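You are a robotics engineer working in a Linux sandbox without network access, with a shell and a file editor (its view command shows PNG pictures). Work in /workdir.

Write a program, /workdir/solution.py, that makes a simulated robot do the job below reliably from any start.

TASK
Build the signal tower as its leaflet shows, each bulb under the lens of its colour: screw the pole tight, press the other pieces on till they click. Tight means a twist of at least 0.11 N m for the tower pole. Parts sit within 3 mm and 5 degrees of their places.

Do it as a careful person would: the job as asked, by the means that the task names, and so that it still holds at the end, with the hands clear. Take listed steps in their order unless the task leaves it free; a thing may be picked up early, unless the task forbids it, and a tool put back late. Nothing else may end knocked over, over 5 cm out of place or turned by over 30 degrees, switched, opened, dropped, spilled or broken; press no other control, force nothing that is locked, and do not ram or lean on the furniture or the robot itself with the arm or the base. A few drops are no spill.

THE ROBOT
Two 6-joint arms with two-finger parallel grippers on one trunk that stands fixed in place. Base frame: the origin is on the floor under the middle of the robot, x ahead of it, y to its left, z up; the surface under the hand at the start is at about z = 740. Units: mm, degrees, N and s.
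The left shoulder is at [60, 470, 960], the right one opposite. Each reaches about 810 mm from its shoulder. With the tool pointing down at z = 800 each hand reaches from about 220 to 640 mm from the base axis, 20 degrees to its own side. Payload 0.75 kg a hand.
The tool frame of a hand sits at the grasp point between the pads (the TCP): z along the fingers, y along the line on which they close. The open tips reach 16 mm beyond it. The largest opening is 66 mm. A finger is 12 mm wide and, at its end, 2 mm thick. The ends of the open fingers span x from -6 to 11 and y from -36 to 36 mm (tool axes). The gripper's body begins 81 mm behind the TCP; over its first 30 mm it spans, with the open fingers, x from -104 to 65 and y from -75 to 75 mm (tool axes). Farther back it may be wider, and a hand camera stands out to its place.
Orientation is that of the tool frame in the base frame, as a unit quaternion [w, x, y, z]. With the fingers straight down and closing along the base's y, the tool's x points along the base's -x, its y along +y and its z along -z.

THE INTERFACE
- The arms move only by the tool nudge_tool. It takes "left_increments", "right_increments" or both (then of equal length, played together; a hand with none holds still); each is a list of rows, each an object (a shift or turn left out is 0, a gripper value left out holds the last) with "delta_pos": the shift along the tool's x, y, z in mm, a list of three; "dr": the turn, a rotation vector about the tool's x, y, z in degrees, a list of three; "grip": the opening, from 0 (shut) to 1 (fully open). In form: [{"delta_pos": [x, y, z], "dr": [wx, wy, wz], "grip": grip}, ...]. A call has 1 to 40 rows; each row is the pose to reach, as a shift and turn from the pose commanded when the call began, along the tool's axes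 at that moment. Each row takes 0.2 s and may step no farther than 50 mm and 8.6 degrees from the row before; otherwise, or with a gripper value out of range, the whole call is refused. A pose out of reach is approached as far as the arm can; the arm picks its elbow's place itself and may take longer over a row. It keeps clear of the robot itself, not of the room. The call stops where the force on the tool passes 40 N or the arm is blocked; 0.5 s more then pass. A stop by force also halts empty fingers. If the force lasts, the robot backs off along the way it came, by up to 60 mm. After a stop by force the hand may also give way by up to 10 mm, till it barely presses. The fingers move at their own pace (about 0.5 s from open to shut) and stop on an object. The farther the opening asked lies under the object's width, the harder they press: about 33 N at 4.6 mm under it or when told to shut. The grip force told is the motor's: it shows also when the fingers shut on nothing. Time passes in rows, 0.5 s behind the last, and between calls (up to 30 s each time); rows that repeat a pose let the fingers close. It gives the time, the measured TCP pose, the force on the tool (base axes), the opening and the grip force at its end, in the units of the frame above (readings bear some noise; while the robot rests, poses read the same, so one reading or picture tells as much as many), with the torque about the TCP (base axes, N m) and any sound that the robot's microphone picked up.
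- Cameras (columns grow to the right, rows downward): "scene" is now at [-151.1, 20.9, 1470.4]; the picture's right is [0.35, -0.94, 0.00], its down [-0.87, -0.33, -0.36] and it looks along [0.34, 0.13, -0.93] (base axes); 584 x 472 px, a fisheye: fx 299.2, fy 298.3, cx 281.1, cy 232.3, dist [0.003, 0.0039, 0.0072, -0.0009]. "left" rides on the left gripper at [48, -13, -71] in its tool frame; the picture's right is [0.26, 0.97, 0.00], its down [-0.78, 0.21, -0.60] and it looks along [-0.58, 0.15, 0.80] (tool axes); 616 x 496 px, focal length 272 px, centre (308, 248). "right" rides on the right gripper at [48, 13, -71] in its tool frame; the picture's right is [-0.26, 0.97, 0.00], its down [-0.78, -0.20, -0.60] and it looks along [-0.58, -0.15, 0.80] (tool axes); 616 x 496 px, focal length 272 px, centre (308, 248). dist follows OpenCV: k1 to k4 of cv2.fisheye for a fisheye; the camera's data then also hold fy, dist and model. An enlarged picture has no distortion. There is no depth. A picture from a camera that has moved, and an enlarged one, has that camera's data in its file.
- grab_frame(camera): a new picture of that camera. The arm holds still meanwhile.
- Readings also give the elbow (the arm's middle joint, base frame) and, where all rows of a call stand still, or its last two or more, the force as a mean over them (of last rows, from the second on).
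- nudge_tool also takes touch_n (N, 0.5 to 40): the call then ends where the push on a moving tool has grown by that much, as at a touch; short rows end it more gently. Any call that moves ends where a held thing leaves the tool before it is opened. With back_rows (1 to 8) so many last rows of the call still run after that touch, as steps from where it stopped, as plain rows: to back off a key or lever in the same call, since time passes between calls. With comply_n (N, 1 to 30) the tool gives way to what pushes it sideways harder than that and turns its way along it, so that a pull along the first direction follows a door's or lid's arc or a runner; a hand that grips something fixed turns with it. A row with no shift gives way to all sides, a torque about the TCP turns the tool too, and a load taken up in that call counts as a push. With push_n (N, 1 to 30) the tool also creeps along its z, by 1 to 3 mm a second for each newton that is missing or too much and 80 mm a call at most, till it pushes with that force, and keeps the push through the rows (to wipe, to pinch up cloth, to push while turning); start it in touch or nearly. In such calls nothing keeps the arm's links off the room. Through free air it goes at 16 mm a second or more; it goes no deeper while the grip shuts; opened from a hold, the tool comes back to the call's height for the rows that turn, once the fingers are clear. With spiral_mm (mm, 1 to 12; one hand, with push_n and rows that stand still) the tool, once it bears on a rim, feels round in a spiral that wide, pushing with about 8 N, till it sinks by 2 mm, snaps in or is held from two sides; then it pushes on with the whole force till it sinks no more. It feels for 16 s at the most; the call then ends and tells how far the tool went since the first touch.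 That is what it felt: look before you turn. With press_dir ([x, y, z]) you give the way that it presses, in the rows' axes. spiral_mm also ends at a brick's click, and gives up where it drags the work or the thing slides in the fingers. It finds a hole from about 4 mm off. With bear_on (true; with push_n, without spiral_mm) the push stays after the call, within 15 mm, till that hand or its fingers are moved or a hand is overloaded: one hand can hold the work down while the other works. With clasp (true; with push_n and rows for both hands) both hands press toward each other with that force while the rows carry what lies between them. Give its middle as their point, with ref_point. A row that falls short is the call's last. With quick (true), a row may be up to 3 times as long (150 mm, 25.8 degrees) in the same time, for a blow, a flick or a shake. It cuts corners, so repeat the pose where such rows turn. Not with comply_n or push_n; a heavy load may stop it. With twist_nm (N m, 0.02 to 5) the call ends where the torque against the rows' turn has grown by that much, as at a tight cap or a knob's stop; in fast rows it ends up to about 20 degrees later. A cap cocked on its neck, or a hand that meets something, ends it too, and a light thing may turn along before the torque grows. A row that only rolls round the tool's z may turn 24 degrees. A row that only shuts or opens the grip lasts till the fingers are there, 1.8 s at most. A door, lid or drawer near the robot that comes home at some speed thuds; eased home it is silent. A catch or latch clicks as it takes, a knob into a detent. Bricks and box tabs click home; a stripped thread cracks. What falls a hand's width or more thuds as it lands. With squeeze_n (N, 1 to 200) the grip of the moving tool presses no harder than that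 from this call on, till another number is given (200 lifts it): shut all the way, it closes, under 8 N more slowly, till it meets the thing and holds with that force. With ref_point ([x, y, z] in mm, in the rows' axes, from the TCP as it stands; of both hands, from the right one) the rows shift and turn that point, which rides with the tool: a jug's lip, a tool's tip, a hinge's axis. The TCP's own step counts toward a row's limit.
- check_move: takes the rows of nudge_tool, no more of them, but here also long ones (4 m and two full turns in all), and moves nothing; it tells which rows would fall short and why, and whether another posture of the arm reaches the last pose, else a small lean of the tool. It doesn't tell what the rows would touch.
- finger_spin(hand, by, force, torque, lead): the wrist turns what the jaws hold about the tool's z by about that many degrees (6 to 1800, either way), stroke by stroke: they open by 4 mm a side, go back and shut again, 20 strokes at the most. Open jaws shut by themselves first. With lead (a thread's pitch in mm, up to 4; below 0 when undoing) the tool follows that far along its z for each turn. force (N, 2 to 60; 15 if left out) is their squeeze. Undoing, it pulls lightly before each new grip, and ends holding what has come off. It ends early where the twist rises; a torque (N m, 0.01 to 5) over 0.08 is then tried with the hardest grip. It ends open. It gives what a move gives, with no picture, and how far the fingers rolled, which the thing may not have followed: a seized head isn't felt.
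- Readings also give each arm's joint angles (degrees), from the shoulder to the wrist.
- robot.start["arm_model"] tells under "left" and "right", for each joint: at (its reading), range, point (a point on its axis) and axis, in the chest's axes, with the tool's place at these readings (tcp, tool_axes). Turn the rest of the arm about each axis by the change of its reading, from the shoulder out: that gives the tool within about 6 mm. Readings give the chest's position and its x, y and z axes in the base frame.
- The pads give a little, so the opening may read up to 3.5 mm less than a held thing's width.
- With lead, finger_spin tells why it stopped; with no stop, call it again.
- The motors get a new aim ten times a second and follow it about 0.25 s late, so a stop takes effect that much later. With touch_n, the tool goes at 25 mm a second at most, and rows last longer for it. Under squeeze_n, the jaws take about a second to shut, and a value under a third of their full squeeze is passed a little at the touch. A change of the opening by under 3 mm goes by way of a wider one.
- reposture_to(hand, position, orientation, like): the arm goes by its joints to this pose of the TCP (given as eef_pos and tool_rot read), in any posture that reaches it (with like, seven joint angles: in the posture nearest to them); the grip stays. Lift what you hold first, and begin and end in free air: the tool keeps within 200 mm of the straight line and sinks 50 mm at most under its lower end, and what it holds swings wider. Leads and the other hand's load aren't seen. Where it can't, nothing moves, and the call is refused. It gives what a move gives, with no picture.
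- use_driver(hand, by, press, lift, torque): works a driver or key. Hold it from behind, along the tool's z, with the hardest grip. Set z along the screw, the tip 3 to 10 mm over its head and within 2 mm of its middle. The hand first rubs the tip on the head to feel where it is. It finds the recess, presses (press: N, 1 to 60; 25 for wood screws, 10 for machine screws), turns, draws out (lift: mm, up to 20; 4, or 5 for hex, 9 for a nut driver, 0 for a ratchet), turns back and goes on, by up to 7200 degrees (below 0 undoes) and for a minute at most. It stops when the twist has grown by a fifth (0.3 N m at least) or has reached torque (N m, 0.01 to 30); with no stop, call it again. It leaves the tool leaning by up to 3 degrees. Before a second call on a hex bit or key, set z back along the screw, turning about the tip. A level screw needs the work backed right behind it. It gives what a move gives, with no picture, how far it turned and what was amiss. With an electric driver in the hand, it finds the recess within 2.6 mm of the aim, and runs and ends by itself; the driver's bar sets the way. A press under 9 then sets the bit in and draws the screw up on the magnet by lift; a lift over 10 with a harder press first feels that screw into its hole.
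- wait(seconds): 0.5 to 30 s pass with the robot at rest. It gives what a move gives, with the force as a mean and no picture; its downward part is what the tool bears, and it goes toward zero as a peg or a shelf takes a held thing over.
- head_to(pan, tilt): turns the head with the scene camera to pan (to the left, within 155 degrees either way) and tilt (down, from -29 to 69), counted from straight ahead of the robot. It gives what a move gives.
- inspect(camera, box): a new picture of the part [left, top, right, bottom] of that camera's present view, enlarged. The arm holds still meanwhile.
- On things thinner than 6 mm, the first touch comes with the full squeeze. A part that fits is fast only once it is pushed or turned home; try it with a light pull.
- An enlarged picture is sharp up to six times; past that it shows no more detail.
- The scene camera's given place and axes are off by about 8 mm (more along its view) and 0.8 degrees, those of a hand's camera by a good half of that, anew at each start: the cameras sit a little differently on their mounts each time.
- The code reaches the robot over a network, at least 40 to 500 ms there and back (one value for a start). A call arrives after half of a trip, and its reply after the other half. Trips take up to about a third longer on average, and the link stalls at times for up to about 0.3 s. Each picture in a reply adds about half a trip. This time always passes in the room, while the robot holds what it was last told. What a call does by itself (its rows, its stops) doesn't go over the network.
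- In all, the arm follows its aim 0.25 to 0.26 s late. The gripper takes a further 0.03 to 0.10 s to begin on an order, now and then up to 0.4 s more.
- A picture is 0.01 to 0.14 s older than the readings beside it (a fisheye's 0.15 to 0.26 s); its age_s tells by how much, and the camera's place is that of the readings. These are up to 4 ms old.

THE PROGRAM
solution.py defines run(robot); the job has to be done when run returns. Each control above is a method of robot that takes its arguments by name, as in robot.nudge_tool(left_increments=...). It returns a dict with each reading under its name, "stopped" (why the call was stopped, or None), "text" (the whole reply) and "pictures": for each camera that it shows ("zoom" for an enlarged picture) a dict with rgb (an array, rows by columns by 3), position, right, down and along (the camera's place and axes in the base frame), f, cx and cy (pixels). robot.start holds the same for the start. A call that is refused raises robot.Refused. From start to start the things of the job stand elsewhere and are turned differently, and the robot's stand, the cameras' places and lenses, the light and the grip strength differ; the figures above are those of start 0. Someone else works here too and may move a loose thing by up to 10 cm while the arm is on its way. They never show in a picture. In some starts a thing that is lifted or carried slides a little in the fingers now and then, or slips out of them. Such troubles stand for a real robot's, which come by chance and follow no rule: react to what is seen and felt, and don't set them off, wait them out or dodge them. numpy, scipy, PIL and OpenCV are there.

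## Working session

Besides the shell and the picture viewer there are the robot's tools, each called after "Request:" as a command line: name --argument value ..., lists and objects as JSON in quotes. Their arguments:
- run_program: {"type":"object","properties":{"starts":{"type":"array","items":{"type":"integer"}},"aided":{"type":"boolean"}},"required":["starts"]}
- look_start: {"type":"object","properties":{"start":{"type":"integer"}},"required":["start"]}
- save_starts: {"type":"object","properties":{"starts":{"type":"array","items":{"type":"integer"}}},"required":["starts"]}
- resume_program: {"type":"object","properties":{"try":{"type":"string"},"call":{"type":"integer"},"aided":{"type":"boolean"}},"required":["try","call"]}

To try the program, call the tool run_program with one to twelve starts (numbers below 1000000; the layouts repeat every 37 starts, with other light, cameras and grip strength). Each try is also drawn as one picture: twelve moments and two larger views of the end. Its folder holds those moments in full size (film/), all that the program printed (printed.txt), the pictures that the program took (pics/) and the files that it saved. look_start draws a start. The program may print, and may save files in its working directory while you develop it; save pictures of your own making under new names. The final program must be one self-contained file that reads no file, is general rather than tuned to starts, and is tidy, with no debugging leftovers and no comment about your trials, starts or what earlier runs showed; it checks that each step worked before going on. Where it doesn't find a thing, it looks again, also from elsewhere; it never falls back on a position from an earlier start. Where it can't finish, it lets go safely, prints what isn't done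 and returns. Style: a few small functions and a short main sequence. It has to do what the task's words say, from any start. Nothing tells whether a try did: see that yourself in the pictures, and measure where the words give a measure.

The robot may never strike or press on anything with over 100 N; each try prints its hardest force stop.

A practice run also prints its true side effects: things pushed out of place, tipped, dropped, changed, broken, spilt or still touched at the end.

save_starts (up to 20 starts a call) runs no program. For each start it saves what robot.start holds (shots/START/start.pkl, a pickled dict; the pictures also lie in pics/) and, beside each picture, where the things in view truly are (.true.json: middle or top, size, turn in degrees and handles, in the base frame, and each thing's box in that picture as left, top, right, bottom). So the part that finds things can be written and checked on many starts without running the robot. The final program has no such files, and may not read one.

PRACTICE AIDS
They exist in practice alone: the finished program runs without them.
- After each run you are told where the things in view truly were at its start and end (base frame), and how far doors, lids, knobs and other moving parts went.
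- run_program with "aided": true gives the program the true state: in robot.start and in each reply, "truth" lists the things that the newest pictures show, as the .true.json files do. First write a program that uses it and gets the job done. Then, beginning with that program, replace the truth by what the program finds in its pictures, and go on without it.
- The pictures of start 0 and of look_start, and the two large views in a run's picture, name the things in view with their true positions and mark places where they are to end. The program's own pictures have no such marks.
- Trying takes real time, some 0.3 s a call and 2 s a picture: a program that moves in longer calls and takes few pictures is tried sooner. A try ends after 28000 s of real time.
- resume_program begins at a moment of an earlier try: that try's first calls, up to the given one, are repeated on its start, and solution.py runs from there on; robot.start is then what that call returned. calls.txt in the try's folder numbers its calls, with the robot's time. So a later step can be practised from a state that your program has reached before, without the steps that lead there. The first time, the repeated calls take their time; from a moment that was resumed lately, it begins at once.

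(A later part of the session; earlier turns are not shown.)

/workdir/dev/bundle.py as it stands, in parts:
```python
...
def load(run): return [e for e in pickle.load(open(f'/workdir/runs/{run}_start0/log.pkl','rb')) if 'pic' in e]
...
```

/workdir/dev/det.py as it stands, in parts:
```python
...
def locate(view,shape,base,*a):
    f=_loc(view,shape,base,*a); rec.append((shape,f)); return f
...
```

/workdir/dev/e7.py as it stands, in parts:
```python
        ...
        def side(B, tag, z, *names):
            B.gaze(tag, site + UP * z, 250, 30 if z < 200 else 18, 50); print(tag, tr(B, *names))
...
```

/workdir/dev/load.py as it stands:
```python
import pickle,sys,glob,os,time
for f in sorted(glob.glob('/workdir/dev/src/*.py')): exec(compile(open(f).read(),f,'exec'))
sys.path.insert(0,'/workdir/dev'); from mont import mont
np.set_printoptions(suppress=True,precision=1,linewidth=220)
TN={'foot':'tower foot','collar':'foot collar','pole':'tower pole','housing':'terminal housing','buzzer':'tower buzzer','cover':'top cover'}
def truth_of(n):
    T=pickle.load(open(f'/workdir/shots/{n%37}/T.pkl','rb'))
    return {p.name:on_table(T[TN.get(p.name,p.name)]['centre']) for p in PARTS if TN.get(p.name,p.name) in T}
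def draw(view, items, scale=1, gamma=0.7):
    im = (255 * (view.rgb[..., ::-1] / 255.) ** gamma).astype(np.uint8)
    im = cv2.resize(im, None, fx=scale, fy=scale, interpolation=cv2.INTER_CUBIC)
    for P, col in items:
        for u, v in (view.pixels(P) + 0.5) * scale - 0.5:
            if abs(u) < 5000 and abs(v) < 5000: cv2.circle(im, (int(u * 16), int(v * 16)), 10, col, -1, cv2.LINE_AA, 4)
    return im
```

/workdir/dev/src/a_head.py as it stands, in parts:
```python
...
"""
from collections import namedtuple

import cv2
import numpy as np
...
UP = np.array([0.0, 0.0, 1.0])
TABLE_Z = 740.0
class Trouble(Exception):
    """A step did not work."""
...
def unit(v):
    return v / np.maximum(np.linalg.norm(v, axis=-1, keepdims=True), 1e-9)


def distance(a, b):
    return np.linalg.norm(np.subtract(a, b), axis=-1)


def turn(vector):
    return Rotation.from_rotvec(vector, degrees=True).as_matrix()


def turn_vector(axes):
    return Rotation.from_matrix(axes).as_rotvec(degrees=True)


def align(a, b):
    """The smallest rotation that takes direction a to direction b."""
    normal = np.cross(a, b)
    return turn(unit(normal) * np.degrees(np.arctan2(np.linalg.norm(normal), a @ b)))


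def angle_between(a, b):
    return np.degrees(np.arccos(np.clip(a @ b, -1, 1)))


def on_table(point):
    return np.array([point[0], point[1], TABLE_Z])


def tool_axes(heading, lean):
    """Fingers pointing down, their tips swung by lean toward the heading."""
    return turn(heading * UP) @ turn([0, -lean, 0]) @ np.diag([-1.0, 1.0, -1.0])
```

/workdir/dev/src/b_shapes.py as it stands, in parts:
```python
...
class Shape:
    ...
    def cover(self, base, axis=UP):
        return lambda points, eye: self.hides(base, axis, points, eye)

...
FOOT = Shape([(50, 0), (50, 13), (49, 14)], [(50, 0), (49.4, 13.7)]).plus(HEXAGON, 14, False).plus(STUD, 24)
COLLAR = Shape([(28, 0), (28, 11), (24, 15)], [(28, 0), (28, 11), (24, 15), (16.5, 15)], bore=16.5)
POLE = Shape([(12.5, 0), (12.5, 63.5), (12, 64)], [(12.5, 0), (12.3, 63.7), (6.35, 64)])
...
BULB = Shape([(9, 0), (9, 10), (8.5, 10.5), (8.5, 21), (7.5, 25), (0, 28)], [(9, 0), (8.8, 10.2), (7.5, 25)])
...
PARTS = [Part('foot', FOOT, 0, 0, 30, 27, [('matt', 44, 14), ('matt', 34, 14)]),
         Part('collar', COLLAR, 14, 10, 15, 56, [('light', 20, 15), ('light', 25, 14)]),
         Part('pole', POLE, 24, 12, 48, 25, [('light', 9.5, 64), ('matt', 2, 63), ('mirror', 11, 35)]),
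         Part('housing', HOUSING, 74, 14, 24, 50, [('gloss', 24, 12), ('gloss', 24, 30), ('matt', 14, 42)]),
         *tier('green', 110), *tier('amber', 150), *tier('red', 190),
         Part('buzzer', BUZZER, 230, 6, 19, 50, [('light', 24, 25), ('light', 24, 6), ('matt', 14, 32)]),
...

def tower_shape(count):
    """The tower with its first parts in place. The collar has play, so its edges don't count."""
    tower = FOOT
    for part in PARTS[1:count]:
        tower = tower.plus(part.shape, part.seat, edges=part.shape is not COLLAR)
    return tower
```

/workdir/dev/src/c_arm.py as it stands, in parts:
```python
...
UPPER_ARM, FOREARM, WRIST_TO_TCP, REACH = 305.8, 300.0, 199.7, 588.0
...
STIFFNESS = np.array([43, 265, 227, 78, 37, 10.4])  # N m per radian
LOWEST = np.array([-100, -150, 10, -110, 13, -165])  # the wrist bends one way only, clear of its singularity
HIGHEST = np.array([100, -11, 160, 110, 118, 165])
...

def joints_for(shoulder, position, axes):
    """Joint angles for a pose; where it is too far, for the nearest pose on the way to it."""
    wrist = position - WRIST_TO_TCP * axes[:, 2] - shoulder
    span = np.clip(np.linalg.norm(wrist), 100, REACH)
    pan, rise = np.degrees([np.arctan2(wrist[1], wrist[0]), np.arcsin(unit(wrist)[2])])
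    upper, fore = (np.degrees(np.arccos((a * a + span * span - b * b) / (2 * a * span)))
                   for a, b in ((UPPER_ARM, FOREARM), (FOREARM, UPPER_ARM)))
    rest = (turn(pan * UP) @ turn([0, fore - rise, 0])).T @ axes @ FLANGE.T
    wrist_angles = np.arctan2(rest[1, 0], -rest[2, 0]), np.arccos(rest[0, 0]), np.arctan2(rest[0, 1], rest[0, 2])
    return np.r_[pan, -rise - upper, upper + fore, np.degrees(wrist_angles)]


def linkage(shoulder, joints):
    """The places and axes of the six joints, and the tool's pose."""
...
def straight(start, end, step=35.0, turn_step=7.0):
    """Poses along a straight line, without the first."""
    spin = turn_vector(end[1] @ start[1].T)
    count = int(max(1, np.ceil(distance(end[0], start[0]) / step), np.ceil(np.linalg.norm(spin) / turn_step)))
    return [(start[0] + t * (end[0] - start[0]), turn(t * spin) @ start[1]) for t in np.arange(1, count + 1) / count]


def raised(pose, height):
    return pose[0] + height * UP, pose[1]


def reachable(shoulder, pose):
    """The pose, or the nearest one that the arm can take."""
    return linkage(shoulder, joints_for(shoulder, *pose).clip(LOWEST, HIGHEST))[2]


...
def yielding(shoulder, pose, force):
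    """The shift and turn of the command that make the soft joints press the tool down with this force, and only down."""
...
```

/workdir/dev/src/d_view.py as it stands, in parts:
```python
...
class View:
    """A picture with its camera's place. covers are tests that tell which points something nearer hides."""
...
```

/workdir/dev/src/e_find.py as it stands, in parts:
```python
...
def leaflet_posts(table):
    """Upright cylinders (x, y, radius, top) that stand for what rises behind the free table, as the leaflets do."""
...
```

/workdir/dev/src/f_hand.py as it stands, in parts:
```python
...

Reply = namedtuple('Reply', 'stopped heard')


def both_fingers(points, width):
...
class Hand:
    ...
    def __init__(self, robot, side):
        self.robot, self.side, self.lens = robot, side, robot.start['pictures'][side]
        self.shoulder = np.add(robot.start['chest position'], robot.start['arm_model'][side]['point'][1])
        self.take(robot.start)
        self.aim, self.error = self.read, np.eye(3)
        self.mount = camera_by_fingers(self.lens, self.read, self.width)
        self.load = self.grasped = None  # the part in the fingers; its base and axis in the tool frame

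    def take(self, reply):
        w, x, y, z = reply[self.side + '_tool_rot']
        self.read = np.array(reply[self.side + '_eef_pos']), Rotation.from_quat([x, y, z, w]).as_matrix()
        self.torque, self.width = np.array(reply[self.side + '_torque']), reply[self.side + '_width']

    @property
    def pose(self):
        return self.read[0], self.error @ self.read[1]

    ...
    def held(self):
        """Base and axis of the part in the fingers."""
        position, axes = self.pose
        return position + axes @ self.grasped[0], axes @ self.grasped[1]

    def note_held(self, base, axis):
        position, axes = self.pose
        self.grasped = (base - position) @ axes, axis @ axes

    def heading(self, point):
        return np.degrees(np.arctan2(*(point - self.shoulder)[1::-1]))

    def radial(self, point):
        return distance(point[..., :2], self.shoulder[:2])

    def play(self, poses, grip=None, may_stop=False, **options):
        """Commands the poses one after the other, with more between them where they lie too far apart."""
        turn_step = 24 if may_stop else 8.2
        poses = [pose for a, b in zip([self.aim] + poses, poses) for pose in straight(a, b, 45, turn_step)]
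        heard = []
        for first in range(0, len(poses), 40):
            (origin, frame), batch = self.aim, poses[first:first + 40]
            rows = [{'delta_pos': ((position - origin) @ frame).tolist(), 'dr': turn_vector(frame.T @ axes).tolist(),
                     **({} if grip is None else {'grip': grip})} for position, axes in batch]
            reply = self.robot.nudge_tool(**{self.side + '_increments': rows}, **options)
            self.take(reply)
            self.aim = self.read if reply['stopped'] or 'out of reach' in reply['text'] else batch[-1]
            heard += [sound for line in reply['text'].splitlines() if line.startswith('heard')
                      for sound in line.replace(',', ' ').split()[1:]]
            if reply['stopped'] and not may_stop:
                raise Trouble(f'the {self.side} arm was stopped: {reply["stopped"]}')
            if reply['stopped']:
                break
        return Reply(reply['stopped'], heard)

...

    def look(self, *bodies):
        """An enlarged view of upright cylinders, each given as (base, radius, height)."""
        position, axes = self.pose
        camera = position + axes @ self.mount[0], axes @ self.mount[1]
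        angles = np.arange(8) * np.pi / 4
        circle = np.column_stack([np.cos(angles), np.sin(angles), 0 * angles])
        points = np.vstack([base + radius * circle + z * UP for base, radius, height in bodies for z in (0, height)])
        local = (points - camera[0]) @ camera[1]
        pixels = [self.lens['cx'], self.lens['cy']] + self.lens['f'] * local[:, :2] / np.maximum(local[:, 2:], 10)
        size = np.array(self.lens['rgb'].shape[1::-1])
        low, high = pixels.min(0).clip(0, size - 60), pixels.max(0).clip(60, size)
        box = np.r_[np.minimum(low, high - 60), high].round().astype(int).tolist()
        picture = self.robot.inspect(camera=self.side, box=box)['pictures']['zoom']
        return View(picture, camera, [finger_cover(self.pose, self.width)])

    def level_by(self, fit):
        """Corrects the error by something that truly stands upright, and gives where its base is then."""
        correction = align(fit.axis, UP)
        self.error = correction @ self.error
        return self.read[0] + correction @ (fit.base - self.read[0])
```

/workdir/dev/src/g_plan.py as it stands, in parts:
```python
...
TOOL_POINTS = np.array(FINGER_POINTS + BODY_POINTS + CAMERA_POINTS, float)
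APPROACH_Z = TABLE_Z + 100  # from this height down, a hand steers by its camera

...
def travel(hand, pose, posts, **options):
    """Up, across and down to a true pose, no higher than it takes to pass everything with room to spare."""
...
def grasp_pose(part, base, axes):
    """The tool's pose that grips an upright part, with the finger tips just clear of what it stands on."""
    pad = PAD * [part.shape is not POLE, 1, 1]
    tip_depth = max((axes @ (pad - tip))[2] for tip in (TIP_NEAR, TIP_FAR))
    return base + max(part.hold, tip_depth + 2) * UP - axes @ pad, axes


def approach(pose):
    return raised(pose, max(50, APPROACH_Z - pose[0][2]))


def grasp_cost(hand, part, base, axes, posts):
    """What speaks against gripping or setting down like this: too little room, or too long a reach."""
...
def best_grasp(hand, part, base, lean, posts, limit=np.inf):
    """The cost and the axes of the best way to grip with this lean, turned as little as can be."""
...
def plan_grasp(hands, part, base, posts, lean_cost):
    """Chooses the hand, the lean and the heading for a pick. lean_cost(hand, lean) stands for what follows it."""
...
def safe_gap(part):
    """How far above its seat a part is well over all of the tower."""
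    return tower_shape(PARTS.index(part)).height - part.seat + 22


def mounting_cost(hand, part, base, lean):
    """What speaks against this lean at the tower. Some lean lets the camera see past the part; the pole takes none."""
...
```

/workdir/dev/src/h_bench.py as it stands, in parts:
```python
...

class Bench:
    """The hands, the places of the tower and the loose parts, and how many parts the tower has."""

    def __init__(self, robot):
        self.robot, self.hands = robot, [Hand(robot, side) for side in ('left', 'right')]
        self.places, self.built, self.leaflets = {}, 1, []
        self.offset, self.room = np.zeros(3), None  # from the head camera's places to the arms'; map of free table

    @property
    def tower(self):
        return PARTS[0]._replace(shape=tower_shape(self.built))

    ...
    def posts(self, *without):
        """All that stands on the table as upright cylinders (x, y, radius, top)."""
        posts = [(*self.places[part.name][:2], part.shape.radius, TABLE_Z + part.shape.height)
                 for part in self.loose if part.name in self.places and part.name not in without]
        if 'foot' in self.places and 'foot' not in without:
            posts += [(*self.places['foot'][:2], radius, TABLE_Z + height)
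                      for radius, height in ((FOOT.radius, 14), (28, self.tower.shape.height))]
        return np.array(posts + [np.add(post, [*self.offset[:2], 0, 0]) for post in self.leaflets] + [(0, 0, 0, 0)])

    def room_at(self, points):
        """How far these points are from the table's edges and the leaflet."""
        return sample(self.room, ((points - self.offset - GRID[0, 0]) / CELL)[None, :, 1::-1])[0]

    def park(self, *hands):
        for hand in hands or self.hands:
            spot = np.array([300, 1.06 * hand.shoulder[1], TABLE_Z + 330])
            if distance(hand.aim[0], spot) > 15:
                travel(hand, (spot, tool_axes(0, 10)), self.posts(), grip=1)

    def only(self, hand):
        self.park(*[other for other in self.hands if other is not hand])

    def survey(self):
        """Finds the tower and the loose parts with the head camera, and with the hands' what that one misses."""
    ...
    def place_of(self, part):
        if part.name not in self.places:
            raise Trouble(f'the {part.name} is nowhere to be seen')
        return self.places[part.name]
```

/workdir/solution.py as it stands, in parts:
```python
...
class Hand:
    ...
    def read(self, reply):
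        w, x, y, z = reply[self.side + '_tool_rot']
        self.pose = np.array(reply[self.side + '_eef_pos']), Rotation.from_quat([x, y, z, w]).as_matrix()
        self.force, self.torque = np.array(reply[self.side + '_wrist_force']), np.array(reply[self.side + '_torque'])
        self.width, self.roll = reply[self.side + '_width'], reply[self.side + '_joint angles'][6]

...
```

```bash
cd /workdir; python - <<'E'
p='dev/src/c_arm.py'; s=open(p).read()
s=s.replace('''def joints_for(shoulder, position, axes):
    """Joint angles for a pose; where it is too far, for the nearest pose on the way to it."""
    wrist = position - WRIST_TO_TCP * axes[:, 2] - shoulder
    span = np.clip(np.linalg.norm(wrist), 100, REACH)''','''def joints_for(shoulder, position, axes, reach=UPPER_ARM + FOREARM - 0.1):
    """Joint angles for a pose; where it is too far, for the nearest pose on the way to it."""
    wrist = position - WRIST_TO_TCP * axes[:, 2] - shoulder
    span = np.clip(np.linalg.norm(wrist), 100, reach)''')
s=s.replace("joints_for(shoulder, *pose).clip(LOWEST, HIGHEST)","joints_for(shoulder, *pose, REACH).clip(LOWEST, HIGHEST)")
s=s.replace('''def reachable(''','''def rolled(pose, angle):
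    return pose[0], pose[1] @ turn([0, 0, angle])


def reachable(''')
s=s.replace("LOWEST = ","BACKLASH = np.array([0.3, 2.6, 1.8, 0.5, -1.2, 0])  # more than friction holds a joint back, signed as in going down\nLOWEST = ")
open(p,'w').write(s)

p='dev/src/f_hand.py'; s=open(p).read()
a=s.index('    def play(self'); b=s.index('    def look(self')
s=s[:a]+'''    def send(self, poses, grip=None, may_stop=False, **options):
        """Commands the poses as rows, and gives why it stopped early, if it may."""
        for first in range(0, len(poses), 40):
            (origin, frame), batch = self.aim, poses[first:first + 40]
            rows = [{'delta_pos': ((position - origin) @ frame).tolist(), 'dr': turn_vector(frame.T @ axes).tolist(),
                     **({} if grip is None else {'grip': grip})} for position, axes in batch]
            reply = self.robot.nudge_tool(**{self.side + '_increments': rows}, **options)
            self.take(reply)
            self.aim = self.read if reply['stopped'] or 'out of reach' in reply['text'] else batch[-1]
            if reply['stopped'] and not may_stop:
                raise Trouble(f'the {self.side} arm was stopped: {reply["stopped"]}')
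            if reply['stopped']:
                return reply['stopped']

    def play(self, poses, **options):
        """Goes through the poses, with more between them where they lie too far apart."""
        return self.send([pose for a, b in zip([self.aim] + poses, poses) for pose in straight(a, b, 45, 8.2)], **options)

    def roll(self, angle, step, **options):
        count = int(np.ceil(abs(angle) / step))
        return self.send([rolled(self.aim, angle * (k + 1) / count) for k in range(count)], **options)

    def rise(self, height, **options):
        path = straight(self.aim, raised(self.aim, height), 20)
        return self.play([reachable(self.shoulder, pose) for pose in path], **options)

    def grip(self, opening, **options):
        self.send([self.aim] * 3, grip=opening, **options)

    def settle(self, pose, tolerance=0.5):
        """Brings the soft arm to a true pose. Its joints come in from the same side, so they lag alike each time."""
        goal = joints_for(self.shoulder, pose[0], self.error.T @ pose[1])
        for _ in range(4):
            command = joints_for(self.shoulder, *self.aim) + goal - joints_for(self.shoulder, *self.read)
            run_in = [linkage(self.shoulder, command - share * BACKLASH)[2] for share in (1, 1, 0.6, 0.3, 0.1, 0, 0)]
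            self.play(straight(self.aim, run_in[0], 25, 5) + run_in[1:])
            if np.linalg.norm((pose[0] - self.read[0]) * [1, 1, 0.3]) < tolerance:
                return

    def press(self, pose, force, **options):
        """Goes slowly to the command that lies this force beyond the pose."""
        shift, spin = yielding(self.shoulder, self.read, force)
        target = pose[0] + shift, turn(spin) @ pose[1]
        return self.play(straight(self.aim, target, 4, 1) + [target], **options)

    def let_go(self, opening=1.0):
        """Takes the pressure off and opens."""
        self.load = None
        self.play(straight(self.aim, raised(self.read, 4), 12, 2), may_stop=True)
        self.grip(opening, may_stop=True)

'''+s[b:]
s=s.replace('''Reply = namedtuple('Reply', 'stopped heard')

''','')
s=s.replace('''        self.take(robot.start)
        self.aim, self.error = self.read, np.eye(3)
''','''        self.heard = []
        self.take(robot.start)
        self.aim, self.error = self.read, np.eye(3)
''')
s=s.replace('''reply[self.side + '_width']
''','''reply[self.side + '_width']
        self.heard += [sound for line in reply['text'].splitlines() if line.startswith('heard')
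                       for sound in line.replace(',', ' ').split()[1:]]
''')
s=s.replace('''        picture = self.robot.inspect(camera=self.side, box=box)['pictures']['zoom']
        return View(picture, camera,''','''        reply = self.robot.inspect(camera=self.side, box=box)
        self.take(reply)
        return View(reply['pictures']['zoom'], camera,''')
s=s.replace('''        self.load = self.grasped = None  # the part in the fingers; its base and axis in the tool frame
''','''        self.load = self.grasped = None  # the part in the fingers; its base and axis in the tool frame
        self.sighting = None  # the tower's base and the error, as this hand last saw them there
''')
open(p,'w').write(s)
E
cat > dev/src/i_skills.py <<'E'
# ---------------------------------------------------------------- picking up and setting down

GOOD_FIT = 0.33


def spot_upright(hand, part, base, spread):
    """Finds an upright part near base with the hand's camera, levels the hand by it and gives its place."""
    view = hand.look((base - 0.5 * spread * UP, part.shape.radius + spread + 6, part.shape.height + spread))
    fit = locate(view, part.shape, base, UP, spread, 3.0 if spread > 15 else 1.5)
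    if fit.score < GOOD_FIT or angle_between(fit.axis, UP) > 10:
        raise Trouble(f'the {part.name} is not where it was')
    return hand.level_by(fit)


def close_on(bench, hand, part, axes):
    """Steers the hand round the part and shuts it."""
    base = bench.place_of(part)
    bench.only(hand)
    travel(hand, approach(grasp_pose(part, base, axes)), bench.posts(), grip=1)
    for spread, gap, tolerance in ((35, part.shape.height - part.hold + 24, 4), (10, 12, 2), (6, 0, 1)):
        base = spot_upright(hand, part, base, spread)
        hand.settle(raised(grasp_pose(part, base, axes), gap), tolerance)
    hand.note_held(base, UP)
    hand.grip(0, squeeze_n=200)
    if abs(hand.width + 1 - part.width) > 4:
        raise Trouble(f'the fingers missed the {part.name}')


def held_body(hand):
    return hand.held[0] - 8 * UP, hand.load.shape.radius + 12, hand.load.shape.height + 16


def check_load(hand, view):
    """Sees anew how the part sits in the fingers."""
    fit = locate(view, hand.load.shape, *hand.held, 8)
    if fit.score < GOOD_FIT or hand.width < hand.load.width - 6:
        raise Trouble(f'the {hand.load.name} is not in the fingers as it should be')
    hand.note_held(fit.base, fit.axis)


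def pick(bench, hand, part, axes):
    close_on(bench, hand, part, axes)
    hand.load = part
    hand.rise(45)
    check_load(hand, hand.look(held_body(hand)))


def carrying(hand, base, axes):
    """The pose, near to these axes, that holds the load upright with its base there."""
    axes = align(axes @ hand.grasped[1], UP) @ axes
    return base - axes @ hand.grasped[0], axes


def set_down(bench, hand, spot, axes):
    """Lowers the load till the table stops it, and lets go."""
    part = hand.load
    travel(hand, carrying(hand, spot + 45 * UP, axes), bench.posts(part.name))
    check_load(hand, hand.look(held_body(hand)))
    hand.settle(carrying(hand, spot + 22 * UP, axes), 2)
    for _ in range(10):
        before = hand.read[0][2]
        hand.press(raised(hand.aim, -6), 0)
        if before - hand.read[0][2] < 2:
            break
    hand.let_go()
    bench.places[part.name] = spot
    hand.rise(80)


def way_distance(points, start, end):
    along = np.clip((points - start) @ (end - start) / max(distance(start, end) ** 2, 1), 0, 1)
    return distance(points, start + np.multiply.outer(along, end - start))


def free_spots(bench, part):
    """Places on the table with room for the part and the fingers, off the tower's site and the foot's way there."""
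    spots = GRID[::4, ::4].reshape(-1, 3) + bench.offset
    posts = bench.posts(part.name)
    room = (distance(spots[:, None, :2], posts[:, :2]) - posts[:, 2]).min(1) - part.shape.radius
    way = way_distance(spots, bench.places.get('foot', bench.site), bench.site)
    return spots[(room > 30) & (bench.room_at(spots) > 50) & (way > 105) & (distance(spots, bench.site) > 140)
                 & (np.abs(spots[:, 1]) < 360) & (spots[:, 0] < 600)]


def mounting_plan(bench, part, place):
    """The best grasp for mounting the part from this place, when its turn has come."""
    earlier = PARTS[:PARTS.index(part)]
    posts = np.vstack([bench.posts(part.name, *(one.name for one in earlier)), tower_posts(bench.site, len(earlier))])
    return plan_grasp(bench.hands, part, place, posts, lambda hand, lean: mounting_cost(hand, part, bench.site, lean))


def relay_plan(bench, part):
    """A grasp, a free spot and the axes there, to bring a part to where it is out of the way and easy to mount."""
    place, posts, spots = bench.place_of(part), bench.posts(part.name), free_spots(bench, part)
    builders = [hand for hand in bench.hands if min(mounting_cost(hand, part, bench.site, lean) for lean in (0, 16, 32)) < 4]
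    stretch = np.min([np.abs(hand.radial(spots) - 460) for hand in builders or bench.hands], axis=0)
    ranks, best = distance(spots, place) + 4 * np.maximum(stretch - 90, 0), (np.inf, None)
    for _ in range(14):
        if best[0] < 6 or not np.isfinite(ranks).any():
            break
        spot = spots[ranks.argmin()]
        ranks[distance(spots, spot) < 40] = np.inf
        later = mounting_plan(bench, part, spot).cost
        if later < best[0]:
            plan = plan_grasp(bench.hands, part, place, posts,
                              lambda hand, lean: 0.04 * abs(lean - 8) + best_grasp(hand, part, spot, lean, posts, 6)[0])
            if later + plan.cost < best[0]:
                best = later + plan.cost, (plan, spot, best_grasp(plan.hand, part, spot, plan.lean, posts)[1])
    return best


def move_aside(bench, part):
    cost, found = relay_plan(bench, part)
    if cost > 60:
        raise Trouble(f'there is no way to move the {part.name} aside')
    plan, spot, axes = found
    pick(bench, plan.hand, part, plan.axes)
    set_down(bench, plan.hand, spot, axes)


E
cat > dev/src/j_site.py <<'E'
# ---------------------------------------------------------------- bringing the foot to where the arms can build on it

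UPRIGHT_REACH = 574  # from a shoulder, for a hand that points straight down


def in_the_way(bench, site):
    """The loose parts that the foot would run into on its way to the site."""
    foot = bench.place_of(PARTS[0])
    return [part for part in bench.loose if part.name in bench.places and distance(site, foot) > 1
            and way_distance(bench.places[part.name], foot, site) < FOOT.radius + part.shape.radius + 14]


def choose_site(bench):
    """A place that one hand reaches pointing straight down and the other leaning, with few parts in the way."""
    foot, spots = bench.place_of(PARTS[0]), GRID[::2, ::2].reshape(-1, 3) + bench.offset
    spots = np.vstack([foot, spots[bench.room_at(spots) > FOOT.radius + 10]])
    near, far = np.sort([hand.radial(spots) for hand in bench.hands], axis=0)
    places = np.array([bench.places[part.name] for part in bench.loose if part.name in bench.places] + [np.zeros(3)])

    def cost(k):
        crowding = np.clip((125 - distance(places, spots[k])) / 12, 0, 3).sum()
        dragging = (k > 0) * (8 + 0.02 * distance(spots[k], foot))
        return dragging + 5 * len(in_the_way(bench, spots[k])) + crowding + 0.0025 * max(0, far[k] - 560) ** 2

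    return spots[min(np.flatnonzero((near < UPRIGHT_REACH - 8) & (far < 760)), key=cost, default=0)]


def drag_plan(bench):
    foot, posts = bench.place_of(PARTS[0]), bench.posts('foot')
    stations = [foot + share * (bench.site - foot) for share in (0.35, 0.7, 1)]
    return plan_grasp(bench.hands, PARTS[0], foot, posts, lambda hand, lean: 0.05 * lean + max(
        grasp_cost(hand, PARTS[0], spot, tool_axes(hand.heading(spot), lean), posts) for spot in stations))


def drag_foot(bench, plan):
    """The foot is too heavy to lift, so a hand slides it along by its hexagon."""
    hand = plan.hand
    close_on(bench, hand, PARTS[0], plan.axes)
    hand.rise(15)
    for _ in range(4):
        base = hand.held[0]
        missing = (bench.site - base) * [1, 1, 0]
        if np.linalg.norm(missing) < 6:
            break
        spin = turn((hand.heading(bench.site) - hand.heading(base)) * UP)
        hand.play(straight(hand.aim, (hand.aim[0] + missing, spin @ hand.aim[1]), 8, 2))
    bench.places['foot'] = on_table(hand.held[0])
    hand.let_go()
    hand.rise(60)
    sight_tower(bench, hand, plan.lean, 35)


def foot_is_placed(bench):
    foot = bench.place_of(PARTS[0])
    return distance(foot, bench.site) < 20 and min(hand.radial(foot) for hand in bench.hands) < UPRIGHT_REACH + 6


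def place_foot(bench):
    bench.site = choose_site(bench)
    if not foot_is_placed(bench):
        for part in in_the_way(bench, bench.site):
            move_aside(bench, part)
        plan = drag_plan(bench)
        if plan.cost > 60:
            raise Trouble('no hand can slide the foot nearer')
        drag_foot(bench, plan)
    if not foot_is_placed(bench):
        raise Trouble('the foot is out of reach')
    bench.site = bench.place_of(PARTS[0])


def clear_site(bench):
    """Moves the parts aside that would be hard to get at once the tower stands tall."""
    for part in bench.loose:
        if part.name in bench.places and distance(bench.places[part.name], bench.site) < 190:
            cost = mounting_plan(bench, part, bench.places[part.name]).cost
            if cost > EASY and relay_plan(bench, part)[0] < cost:
                move_aside(bench, part)


E
python - <<'E'
p='/workdir/dev/src/h_bench.py'; s=open(p).read()
s=s.replace('''class Bench:
''','''def tower_posts(base, count):
    return [(*base[:2], FOOT.radius, TABLE_Z + 14), (*base[:2], 26, TABLE_Z + tower_shape(count).height)]


class Bench:
''')
s=s.replace('''            posts += [(*self.places['foot'][:2], radius, TABLE_Z + height)
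                      for radius, height in ((FOOT.radius, 14), (28, self.tower.shape.height))]
''','''            posts += tower_posts(self.places['foot'], self.built)
''')
s=s.replace("self.places, self.built, self.leaflets = {}, 1, []","self.places, self.site, self.built, self.leaflets = {}, None, 1, []")
open(p,'w').write(s)
p='/workdir/dev/src/g_plan.py'; s=open(p).read()
s=s.replace("APPROACH_Z =","EASY = 9  # the cost up to which a grasp has room and reach enough\nAPPROACH_Z =")
open(p,'w').write(s)
p='/workdir/dev/src/b_shapes.py'; s=open(p).read()
s=s.replace("def tower_shape(count):","@cache\ndef tower_shape(count):")
open(p,'w').write(s)
p='/workdir/dev/src/a_head.py'; s=open(p).read()
s=s.replace("from collections import namedtuple\n","from collections import namedtuple\nfrom functools import cache\n")
open(p,'w').write(s)
E
python - <<'E'
import pickle
T=pickle.load(open('/workdir/shots/3/T.pkl','rb'))
for k,v in T.items(): print(k,{a:b for a,b in v.items() if a!='name'})
import glob
for n in range(37):
    T=pickle.load(open(f'/workdir/shots/{n}/T.pkl','rb')); print(n,len([k for k in T if any(w in k for w in ('tower','collar','housing','bulb','lens','top cover'))]),end=' | ')
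E
```

```text
foot collar {'centre': [337.0, 239.0, 747.0], 'size': [56.0, 56.0, 15.0], 'yaw': 10.0, 'tilt': 0, 'foot_top_z': [740.0, 755.0], 'box': [393, 127, 447, 179]}
tower pole {'centre': [632.0, -292.0, 772.0], 'size': [25.0, 25.0, 64.0], 'yaw': 143.0, 'tilt': 0, 'foot_top_z': [740.0, 804.0]}
terminal housing {'centre': [343.0, -112.0, 765.0], 'size': [50.0, 50.0, 51.0], 'yaw': 69.0, 'tilt': 0, 'foot_top_z': [740.0, 791.0], 'box': [31, 5, 115, 78]}
green bulb {'centre': [354.0, -20.0, 754.0], 'size': [18.0, 18.0, 28.0], 'yaw': 78.0, 'tilt': 0, 'foot_top_z': [740.0, 768.0], 'box': [171, 82, 198, 104]}
green lens {'centre': [375.0, 99.0, 767.0], 'size': [50.0, 50.0, 55.0], 'yaw': -177.0, 'tilt': 0, 'foot_top_z': [740.0, 795.0], 'box': [267, 124, 316, 181]}
amber bulb {'centre': [555.0, 29.0, 754.0], 'size': [18.0, 18.0, 28.0], 'yaw': 85.0, 'tilt': 0, 'foot_top_z': [740.0, 768.0], 'box': [203, 249, 220, 268]}
amber lens {'centre': [494.0, -209.0, 767.0], 'size': [50.0, 50.0, 55.0], 'yaw': -97.0, 'tilt': 0, 'foot_top_z': [740.0, 795.0], 'box': [0, 143, 41, 167]}
red bulb {'centre': [484.0, 200.0, 754.0], 'size': [18.0, 18.0, 28.0], 'yaw': 90.0, 'tilt': 0, 'foot_top_z': [740.0, 768.0], 'box': [334, 240, 349, 260]}
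red lens {'centre': [317.0, -308.0, 767.0], 'size': [50.0, 50.0, 55.0], 'yaw': 100.0, 'tilt': 0, 'foot_top_z': [740.0, 795.0]}
tower buzzer {'centre': [393.0, -212.0, 756.0], 'size': [50.0, 50.0, 32.0], 'yaw': -3.0, 'tilt': 0, 'foot_top_z': [740.0, 772.0], 'box': [0, 50, 19, 97]}
top cover {'centre': [551.0, 104.0, 748.0], 'size': [50.0, 50.0, 16.0], 'yaw': -25.0, 'tilt': 0, 'foot_top_z': [740.0, 756.0], 'box': [246, 250, 281, 282]}
tower foot {'centre': [480.0, -75.0, 758.0], 'size': [100.0, 100.0, 36.0], 'yaw': -90.0, 'tilt': 0, 'foot_top_z': [740.0, 776.0], 'box': [89, 145, 157, 163]}
signal tower leaflet {'centre': [728.0, 36.0, 873.0], 'size': [420.0, 193.0, 265.0], 'yaw': -95.0, 'tilt': 0, 'foot_top_z': [740.0, 1005.0], 'box': [13, 257, 335, 496]}
0 13 | 1 12 | 2 13 | 3 13 | 4 13 | 5 13 | 6 12 | 7 13 | 8 12 | 9 12 | 10 12 | 11 12 | 12 13 | 13 11 | 14 13 | 15 12 | 16 11 | 17 13 | 18 12 | 19 13 | 20 12 | 21 12 | 22 12 | 23 13 | 24 12 | 25 12 | 26 12 | 27 12 | 28 12 | 29 13 | 30 13 | 31 12 | 32 12 | 33 13 | 34 12 | 35 13 | 36 12 | 
```

```bash
cd /workdir; cat > dev/src/k_mount.py <<'E'
# ---------------------------------------------------------------- putting a part on the tower

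def sight_tower(bench, hand, lean, spread):
    """Finds the tower with the empty hand's camera, from above and a little in front."""
    tower, base = bench.tower, bench.place_of(PARTS[0])
    if hand.sighting:
        hand.error = hand.sighting[1]
    position = base + (tower.shape.height + 45) * UP - 35 * unit((base - hand.shoulder) * [1, 1, 0])
    bench.only(hand)
    travel(hand, (position, tool_axes(hand.heading(base), lean)), bench.posts(), grip=1)
    base = spot_upright(hand, tower, base, spread)
    hand.sighting, bench.watcher, bench.places['foot'] = (base, hand.error), hand, on_table(base)


def sight_with_tower(bench, hand, base, part, pose, spread):
    """Fits a part near this pose and the tower under it in one picture. Gives the tower's base and the part's fit."""
    tower = tower_shape(PARTS.index(part))
    low = tower.height - 70 if tower.height > 140 else 0
    view = hand.look((pose[0] - 8 * UP, part.shape.radius + 12, part.shape.height + 16),
                     (base + (low - spread / 2) * UP, (28 if low else FOOT.radius) + spread, tower.height - low))
    fit = locate(view, part.shape, *pose, 8)
    view.covers.append(part.shape.cover(fit.base, fit.axis))
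    under = locate(view, tower, base, UP, spread, 1.0)
    if min(fit.score, under.score) < GOOD_FIT:
        raise Trouble(f'the {part.name} and the tower are not seen as they should be')
    hand.note_held(fit.base, fit.axis)
    return hand.level_by(under)


def line_up(bench, hand, base, axes):
    """Steers the load till it is seen on the tower's axis, just over where the two meet. Gives the tower's base."""
    part = hand.load
    for spread, gap in [(14, 12), (5, 3)] + [(3, 3)] * 4:
        base = sight_with_tower(bench, hand, base, part, hand.held, spread)
        entry = base + (part.seat + part.entry + gap) * UP
        if np.linalg.norm((entry - hand.held[0]) * [1, 1, 0.3]) < 0.7 and angle_between(hand.held[1], UP) < 1.3:
            break
        hand.settle(carrying(hand, entry, axes), 0.5 if gap < 5 else 1.5)
    return base


def press_home(hand, base):
    """Presses the load down, harder by steps, and tells whether it went home. Pole and collar only slip on."""
    part, loose = hand.load, hand.load.shape in (POLE, COLLAR)
    seated = raised(hand.aim, base[2] + part.seat + POLE_THREAD * (part.shape is POLE) - hand.held[0][2])
    hand.heard.clear()
    for force in (3, 7, 12, 18, 26, 34)[:4 if part.shape is BULB else 6]:
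        hand.press(seated, force)
        entered = hand.held[0][2] < base[2] + part.seat + part.entry - 2.5
        if hand.heard[-1:] == ['snap'] or (part.shape is POLE and entered):
            return True
        if force >= 12 and not entered:
            return False
    return loose


def put_on(bench, hand, lean):
    """Carries the load over the tower and presses it home."""
    part, (base, hand.error) = hand.load, hand.sighting
    axes = tool_axes(hand.heading(base), lean)
    travel(hand, carrying(hand, base + (part.seat + safe_gap(part)) * UP, axes), bench.posts(part.name))
    for _ in range(3):
        base = line_up(bench, hand, base, axes)
        rest = hand.aim
        if press_home(hand, base):
            hand.sighting = base, hand.error
            return hand.let_go()
        hand.play(straight(hand.aim, raised(rest, 25), 8, 2))
    raise Trouble(f'the {part.name} does not go on')


def seat_miss(bench, hand, part, height=0.0):
    """How far the part is seen off its place on the tower, by the hand that is open round it."""
    base = hand.sighting[0]
    base = sight_with_tower(bench, hand, base, part, (base + (part.seat + height) * UP, UP), 8)
    hand.sighting = base, hand.error
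    return hand.held[0] - base - part.seat * UP


# ---------------------------------------------------------------- the pole and the collar round it

POLE_THREAD = 7.0  # how far the pole goes down on its thread
STROKE, SCREW_GRIP, TIGHT = 135, 26, 0.17


def roll_of(hand):
    return joints_for(hand.shoulder, *hand.aim)[5]


def screw_tight(bench, hand):
    """Turns the pole down stroke by stroke, till it stands on the hexagon and the fingers meet a firm twist."""
    pole = PARTS[2]
    miss = seat_miss(bench, hand, pole, POLE_THREAD)
    base = hand.sighting[0]
    hand.settle(grasp_pose(pole, base + (pole.seat + miss[2]) * UP, tool_axes(hand.heading(base), 0)))
    rest, top = rolled(hand.aim, -roll_of(hand)), hand.read[0][2]
    for _ in range(12):
        hand.roll(-STROKE - roll_of(hand), 23)
        hand.grip(0, squeeze_n=SCREW_GRIP)
        level = raised(rest, hand.read[0][2] - top)
        hand.press(rolled(level, -STROKE), 10)
        firm = hand.roll(2 * STROKE, 15, twist_nm=0.14, may_stop=True)
        if firm:
            hand.press(rolled(level, roll_of(hand)), 10)
            hand.roll(22, 4)
        firm = hand.torque[2] > TIGHT
        hand.press(rolled(raised(rest, hand.read[0][2] - top), roll_of(hand)), 0)
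        hand.grip(0.65)
        if firm:
            hand.grip(1)
            hand.roll(-roll_of(hand), 23)
            if seat_miss(bench, hand, pole)[2] < 1.5:
                return
    raise Trouble('the pole does not come tight')


def centre_collar(bench, hand):
    """The collar has play round the pole. Shutting the fingers on it, square to the tower, shoves it to the middle."""
    collar = PARTS[1]
    for _ in range(4):
        sight_tower(bench, hand, 0, 20)
        base = hand.sighting[0]
        view = hand.look((base, FOOT.radius + 6, 90))
        view.covers.append(POLE.cover(base + PARTS[2].seat * UP))
        miss = (locate(view, COLLAR, base + collar.seat * UP, UP, 5, 0.5).base - base) * [1, 1, 0]
        if np.linalg.norm(miss) < 1.6:
            return
        offset = (np.degrees(np.arctan2(miss[1], miss[0])) - hand.heading(base)) % 180 - 90
        pose = grasp_pose(collar, base + collar.seat * UP, tool_axes(hand.heading(base) + offset, 0))
        travel(hand, raised(pose, 75), bench.posts())
        for gap in (25, 0):
            base = spot_upright(hand, bench.tower, base, 8)
            hand.settle(raised(grasp_pose(collar, base + collar.seat * UP, pose[1]), gap + 1))
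        hand.grip(0, squeeze_n=12)
        hand.grip(1)
        hand.rise(60)


def mount(bench, part):
    plan = mounting_plan(bench, part, bench.place_of(part))
    if plan.cost > EASY and relay_plan(bench, part)[0] < plan.cost - 4:
        move_aside(bench, part)
        plan = mounting_plan(bench, part, bench.place_of(part))
    if plan.cost > 60:
        raise Trouble(f'no hand can bring the {part.name} to the tower')
    hand = plan.hand
    if bench.watcher is not hand:
        sight_tower(bench, hand, plan.lean, 30)
    pick(bench, hand, part, plan.axes)
    put_on(bench, hand, plan.lean)
    if part.shape is POLE:
        screw_tight(bench, hand)
    miss = seat_miss(bench, hand, part)
    bench.built += 1
    hand.rise(70)
    if part.shape is POLE:
        centre_collar(bench, hand)


E
cat > dev/src/z_main.py <<'E'
# ---------------------------------------------------------------- the job

def take_stock(bench):
    """Finds everything, and learns from a hand's look at the foot how far the head camera is off."""
    bench.survey()
    foot = bench.place_of(PARTS[0])
    sight_tower(bench, min(bench.hands, key=lambda hand: hand.radial(foot)), 24, 45)
    bench.shift_by(bench.places['foot'] - foot)


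def recover(bench):
    """Empties the hands safely, lifts them clear and looks at everything anew."""
    for hand in bench.hands:
        if hand.load and hand.width > hand.load.width - 6:
            hand.rise(60, may_stop=True)
            put_back(bench, hand)
        elif hand.width < OPEN_WIDTH - 3:
            hand.let_go()
        hand.load = None
    bench.watcher = None
    bench.survey()


def attempt(bench, step, *arguments):
    for left in reversed(range(4)):
        try:
            return step(bench, *arguments)
        except (Trouble, bench.robot.Refused) as trouble:
            print(f'Trouble: {trouble}')
            recover(bench)
            if not left:
                raise


def run(robot):
    bench = Bench(robot)
    try:
        for step in (take_stock, place_foot, clear_site):
            attempt(bench, step)
        for part in PARTS[1:]:
            attempt(bench, mount, part)
        print('The signal tower is built.')
    except (Trouble, robot.Refused):
        print('Not mounted:', ', '.join(part.name for part in bench.loose))
    bench.park()
E
python - <<'E'
p='/workdir/dev/src/h_bench.py'; s=open(p).read()
s=s.replace('''    def room_at(''','''    def shift_by(self, shift):
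        self.offset = self.offset + shift
        self.places.update({name: place + shift for name, place in self.places.items() if name != 'foot'})

    def room_at(''')
s=s.replace('''map of free table
''','''map of free table
        self.watcher = None  # the hand that saw the tower last
''')
open(p,'w').write(s)
p='/workdir/dev/src/i_skills.py'; s=open(p).read()
s=s.rstrip('\n')+'''


def put_back(bench, hand):
    """Stands the load on the nearest free place that the hand reaches."""
    part, posts = hand.load, bench.posts(hand.load.name)
    spots = free_spots(bench, part)
    lean = angle_between(hand.grasped[1], -UP)
    for spot in spots[np.argsort(distance(spots, bench.places.get(part.name, hand.read[0])))][:120:3]:
        cost, axes = best_grasp(hand, part, spot, lean, posts, EASY)
        if axes is not None:
            return set_down(bench, hand, spot, axes)
    raise Trouble(f'there is no room to put the {part.name} back')


'''
open(p,'w').write(s)
E
cat > dev/plansim.py <<'E'
exec(open('/workdir/dev/load.py').read())
class FH(Hand):
    def __init__(s,side): s.side=side; s.shoulder=np.array([60,470 if side=='left' else -470,960.]); s.load=None; s.error=np.eye(3)
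def fake(n):
    b=Bench.__new__(Bench); b.hands=[FH('left'),FH('right')]; b.places=truth_of(n); b.built=1; b.offset=np.zeros(3)
    T=pickle.load(open(f'/workdir/shots/{n}/T.pkl','rb')); f=b.places['foot']
    table=(GRID[...,0]>min(f[0]-220,min(p[0] for p in b.places.values())-40))&(GRID[...,1]>min(f[1]-300,min(p[1] for p in b.places.values())-45))
    L=T.get('signal tower leaflet')
    if L:
        d=(GRID-L['centre'])@turn(L['yaw']*UP); table&=~((np.abs(d[...,0])<210)&(d[...,1]>-96))
    else: table&=GRID[...,0]<max(p[0] for p in b.places.values())+45
    b.room=cv2.distanceTransform(table.astype(np.uint8),cv2.DIST_L2,5)*np.float32(CELL); b.leaflets=leaflet_posts(table)
    return b
def d(pl): return '%s%d/%.0f'%(pl.hand.side[0].upper(),pl.lean,pl.cost) if pl.hand else 'NONE'
if __name__=='__main__':
  for n in map(int,sys.argv[1:]):
    t0=time.time(); b=fake(n); f=b.places['foot']; b.site=choose_site(b); out=[]
    def aside(p,why):
        c,found=relay_plan(b,p)
        out.append(f'[{why} {p.name} '+(d(found[0])+' %.0f]'%c if found else 'FAIL]'))
        if found: b.places[p.name]=found[1]
    if not foot_is_placed(b):
        for p in in_the_way(b,b.site): aside(p,'way')
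        out.append('drag '+d(drag_plan(b)))
    b.places['foot']=b.site
    for p in b.loose:
        if p.name in b.places and distance(b.places[p.name],b.site)<190:
            c=mounting_plan(b,p,b.places[p.name]).cost
            if c>EASY and relay_plan(b,p)[0]<c: aside(p,'near %.0f'%c)
    for p in PARTS[1:]:
        if p.name in b.places:
            pl=mounting_plan(b,p,b.places[p.name])
            if pl.cost>EASY and relay_plan(b,p)[0]<pl.cost-4: aside(p,'relay %.0f'%pl.cost); pl=mounting_plan(b,p,b.places[p.name])
            out.append(d(pl))
        b.built+=1
    print(n,'%.0fs'%(time.time()-t0),f[:2],b.site[:2],np.array([h.radial(b.site) for h in b.hands]).round(),*out,flush=True)
E
(timeout 550 python dev/plansim.py $(seq 0 2 36) > /tmp/p0.txt 2>&1 &  timeout 550 python dev/plansim.py $(seq 1 2 36) > /tmp/p1.txt 2>&1; wait); sort -n /tmp/p0.txt /tmp/p1.txt
```

```text
0 6s [430. -75.] [384.  -8.] [577. 564.] drag R0/0 R8/2 R0/0 L16/0 R12/1 L16/1 L16/1 R16/0 L16/0 R16/1 R16/0 L20/1
1 10s [580.  25.] [424.  40.] [563. 627.] [way cover L8/0 0] drag L32/2 [near inf pole L36/3 4] L20/5 L0/1 R16/0 R20/2 L16/0 L36/3 R24/4 L16/0 R28/2 R28/2 L16/0
2 5s [430.  75.] [416.  32.] [564. 615.] drag L0/0 L8/0 L0/0 R16/0 R16/0 L16/0 L16/0 R20/1 L16/1 L16/0 R28/2 L16/3
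3 8s [480. -75.] [328.  -8.] [548. 534.] [way green bulb L0/1 3] drag R0/0 L8/0 [relay inf pole R8/0 0] R0/0 R16/0 L16/2 L16/0 L28/3 R16/0 L16/0 R12/1 R16/0 L16/1
4 11s [430. -75.] [416. -32.] [615. 564.] drag R0/0 R8/2 R0/0 L16/0 R24/4 L16/0 R16/2 R12/1 L20/1 R16/0 R16/0 R28/2
5 7s [480.  25.] [392. -24.] [595. 556.] [way pole R8/0 0] drag L12/1 L8/0 R0/0 L16/0 R16/0 L16/0 L16/0 R16/0 L16/1 R16/3 R16/1 L24/1
6 26s [430. -75.] [368. -16.] [575. 549.] drag R0/0 L24/2 R0/0 L16/0 R32/3 L16/0 L20/1 R16/0 L16/0 R16/0 L32/3 L20/5
7 5s [430.  75.] [288.  40.] [487. 559.] drag L0/0 L8/0 R0/0 L16/1 R16/0 L20/1 L16/1 L16/0 L16/1 R16/0 R16/0 L16/0
8 9s [ 480. -125.] [304.  48.] [487. 573.] [way collar L8/0 0] drag R0/0 L8/0 [relay inf pole R28/4 5] R0/1 L16/0 R16/1 L16/0 L16/0 R16/0 L24/1 R16/0 R16/0 L16/0
9 14s [530. -75.] [368. -56.] [610. 516.] [way amber bulb R32/5 6] drag R16/1 [near inf pole R12/0 0] L8/0 R0/0 L12/2 R16/1 L16/0 L16/1 R16/0 L20/1 R16/0 L24/1 L32/3
10 9s [480. -25.] [384.   8.] [564. 577.] [way red lens R8/0 0] drag R12/1 L8/0 R0/0 L16/0 R16/0 L32/3 R16/0 R20/1 R28/2 R16/0 R16/2 L16/0
11 12s [ 480. -125.] [408.  24.] [566. 604.] drag R8/0 L8/0 [relay inf pole R24/1 1] L0/0 L16/1 R16/2 L32/3 R16/1 R16/0 R40/4 R24/2 L28/2 R24/2
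12 12s [480.  75.] [328. -48.] [583. 500.] [way amber bulb R8/2 2] [way buzzer L4/0 1] drag L20/1 L8/0 [relay inf pole R44/5 6] L0/1 R16/1 R20/1 L16/0 R16/0 R20/1 L12/1 R16/1 L20/1 L20/1
13 57s [530.  25.] [376.  -8.] [573. 560.] [way collar L12/0 0] [way amber bulb L8/4 4] drag R32/2 L8/0 L0/0 L16/1 [relay 25 green bulb R44/14 14] L16/0 L16/0 L16/0 R16/0 R16/0 R16/0 L16/0
14 10s [480. -75.] [384.  -8.] [577. 564.] [way collar L0/1 3] drag R0/0 L0/2 R0/0 R16/1 R24/2 L16/0 L16/0 R16/0 L20/1 R16/2 R20/1 L20/1
15 9s [530. -25.] [376. -16.] [580. 553.] drag R20/1 L8/0 [relay inf pole L8/0 0] L0/0 L16/0 R16/0 L16/0 L16/0 R32/3 R48/7 R16/0 R16/0 L24/2
16 12s [530.  25.] [376.   8.] [560. 573.] [way housing R8/0 0] drag L20/1 L8/0 [relay inf pole L32/1 1] L0/0 R16/0 L16/0 L16/4 R20/1 L16/0 R16/0 L16/0 L16/0
17 4s [480.  25.] [320. -16.] [551. 523.] drag L12/1 L8/0 R0/1 R8/1 L16/0 L16/0 L12/1 R16/0 L16/0 R16/0 L16/0 L36/3
18 16s [ 480. -125.] [352.  64.] [500. 609.] [way pole L16/2 2] [way amber bulb R8/2 2] drag R8/0 L8/0 L0/1 R32/3 R16/1 L16/2 R16/1 R20/1 R20/1 R28/2 R24/1 L24/1
19 7s [480. -75.] [336. -24.] [566. 524.] [way amber lens R8/0 0] drag R0/0 L8/0 R0/1 L16/0 R4/2 L16/0 L16/0 R16/0 R20/1 R16/0 R16/0 R32/2
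20 12s [ 530. -175.] [344. -16.] [563. 536.] [way amber bulb L8/0 0] [way cover R0/1 1] drag R0/0 L8/0 R0/0 R16/1 R16/1 L28/2 L16/0 R16/0 L16/0 R36/3 R16/0 R16/0
21 19s [480. -25.] [328.  40.] [507. 576.] [way buzzer R4/1 1] drag R12/1 R8/0 [relay 15 pole R32/1 5] R0/4 R16/1 R16/5 L16/0 L16/0 L28/3 L16/0 R16/0 R16/0 L16/0
22 8s [480. -75.] [392. -16.] [589. 562.] [way red bulb L24/1 2] drag R0/0 L4/2 L0/6 L16/0 R32/3 L16/0 R16/0 R16/1 R12/1 R16/0 L20/1
23 8s [430.  25.] [408.  24.] [566. 604.] drag L0/1 L8/0 L0/0 L16/1 R16/1 L16/2 L16/1 R16/0 L16/0 R20/2 R24/2 L20/1
24 9s [480. -25.] [392. -16.] [589. 562.] [way amber bulb R8/0 0] drag R12/1 R8/1 R0/0 L16/1 R16/0 L16/0 R16/0 R16/0 L16/0 R16/0 L20/2 R36/3
25 28s [480. -75.] [392.  16.] [562. 589.] [way red bulb L8/2 2] drag R4/0 L4/2 R0/6 R4/2 R8/3 L16/0 L16/1 R16/0 L16/0 R20/1 R32/3 L16/1
26 12s [480.  25.] [328.  24.] [520. 562.] [way amber lens R8/0 1] drag L12/1 L8/0 R0/0 R16/1 R8/2 R32/3 L16/0 R12/1 R16/0 R16/0 L16/0 L16/0
27 23s [480. -25.] [376.  -8.] [573. 560.] [way pole L32/1 2] drag R12/1 L8/0 R0/1 L16/0 R28/2 L32/3 L40/5 R12/1 L12/1 R16/0 R20/1 R24/2
28 15s [430.  25.] [400.  24.] [561. 600.] drag L0/0 L8/1 [relay inf pole R8/0 0] L0/0 L8/1 R16/0 L16/1 L16/1 L32/3 L20/1 L16/0 R24/2 L16/2
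29 8s [480.  75.] [328.   0.] [541. 541.] [way buzzer R0/1 1] drag L0/0 R0/3 R0/0 L16/0 R16/0 L16/1 L16/0 L16/0 L16/0 R16/0 R16/0 L16/0
30 10s [430. -25.] [384.  -8.] [577. 564.] drag R0/0 [near inf pole R12/0 1] L8/0 R0/1 L8/2 R16/1 L16/0 L16/1 R16/0 L16/1 R16/1 R16/0 L20/1
31 6s [480. -25.] [320. -32.] [565. 509.] drag R12/1 L8/0 R0/0 L16/1 R16/1 L16/0 R16/1 R16/0 L16/0 R36/3 L16/0 L32/3
32 9s [480. -75.] [376. -16.] [580. 553.] [way collar L8/1 2] drag R0/0 L8/1 R0/0 L16/0 R16/0 L16/0 L16/1 R16/0 R32/3 R16/0 L16/0 L20/1
33 7s [430.  25.] [408.  24.] [566. 604.] drag L0/0 [near inf pole R8/0 0] L8/0 L0/0 L16/0 R16/0 L16/0 L16/0 L16/2 L16/0 R20/2 R24/1 L16/2
34 12s [480. -25.] [328.  40.] [507. 576.] [way housing L4/1 1] drag R12/1 L8/0 [relay 15 pole R16/0 1] R0/1 L16/0 R16/1 R12/1 L16/0 L16/0 R16/0 R16/0 R16/0 L28/3
35 19s [480.  25.] [328. -24.] [562. 520.] [way amber lens R8/0 0] [way red bulb R32/6 6] drag L12/1 L20/2 L0/0 R16/0 R16/0 L16/0 L16/0 R16/0 R16/0 L16/0 R20/1 L16/0
36 49s [530.  75.] [376.  16.] [553. 580.] [way cover L8/2 2] drag L12/1 L8/0 [relay inf pole R24/9 9] R0/0 L12/1 L16/1 L16/0 L16/0 R16/0 L16/1 R24/1 R16/0 L16/0
```

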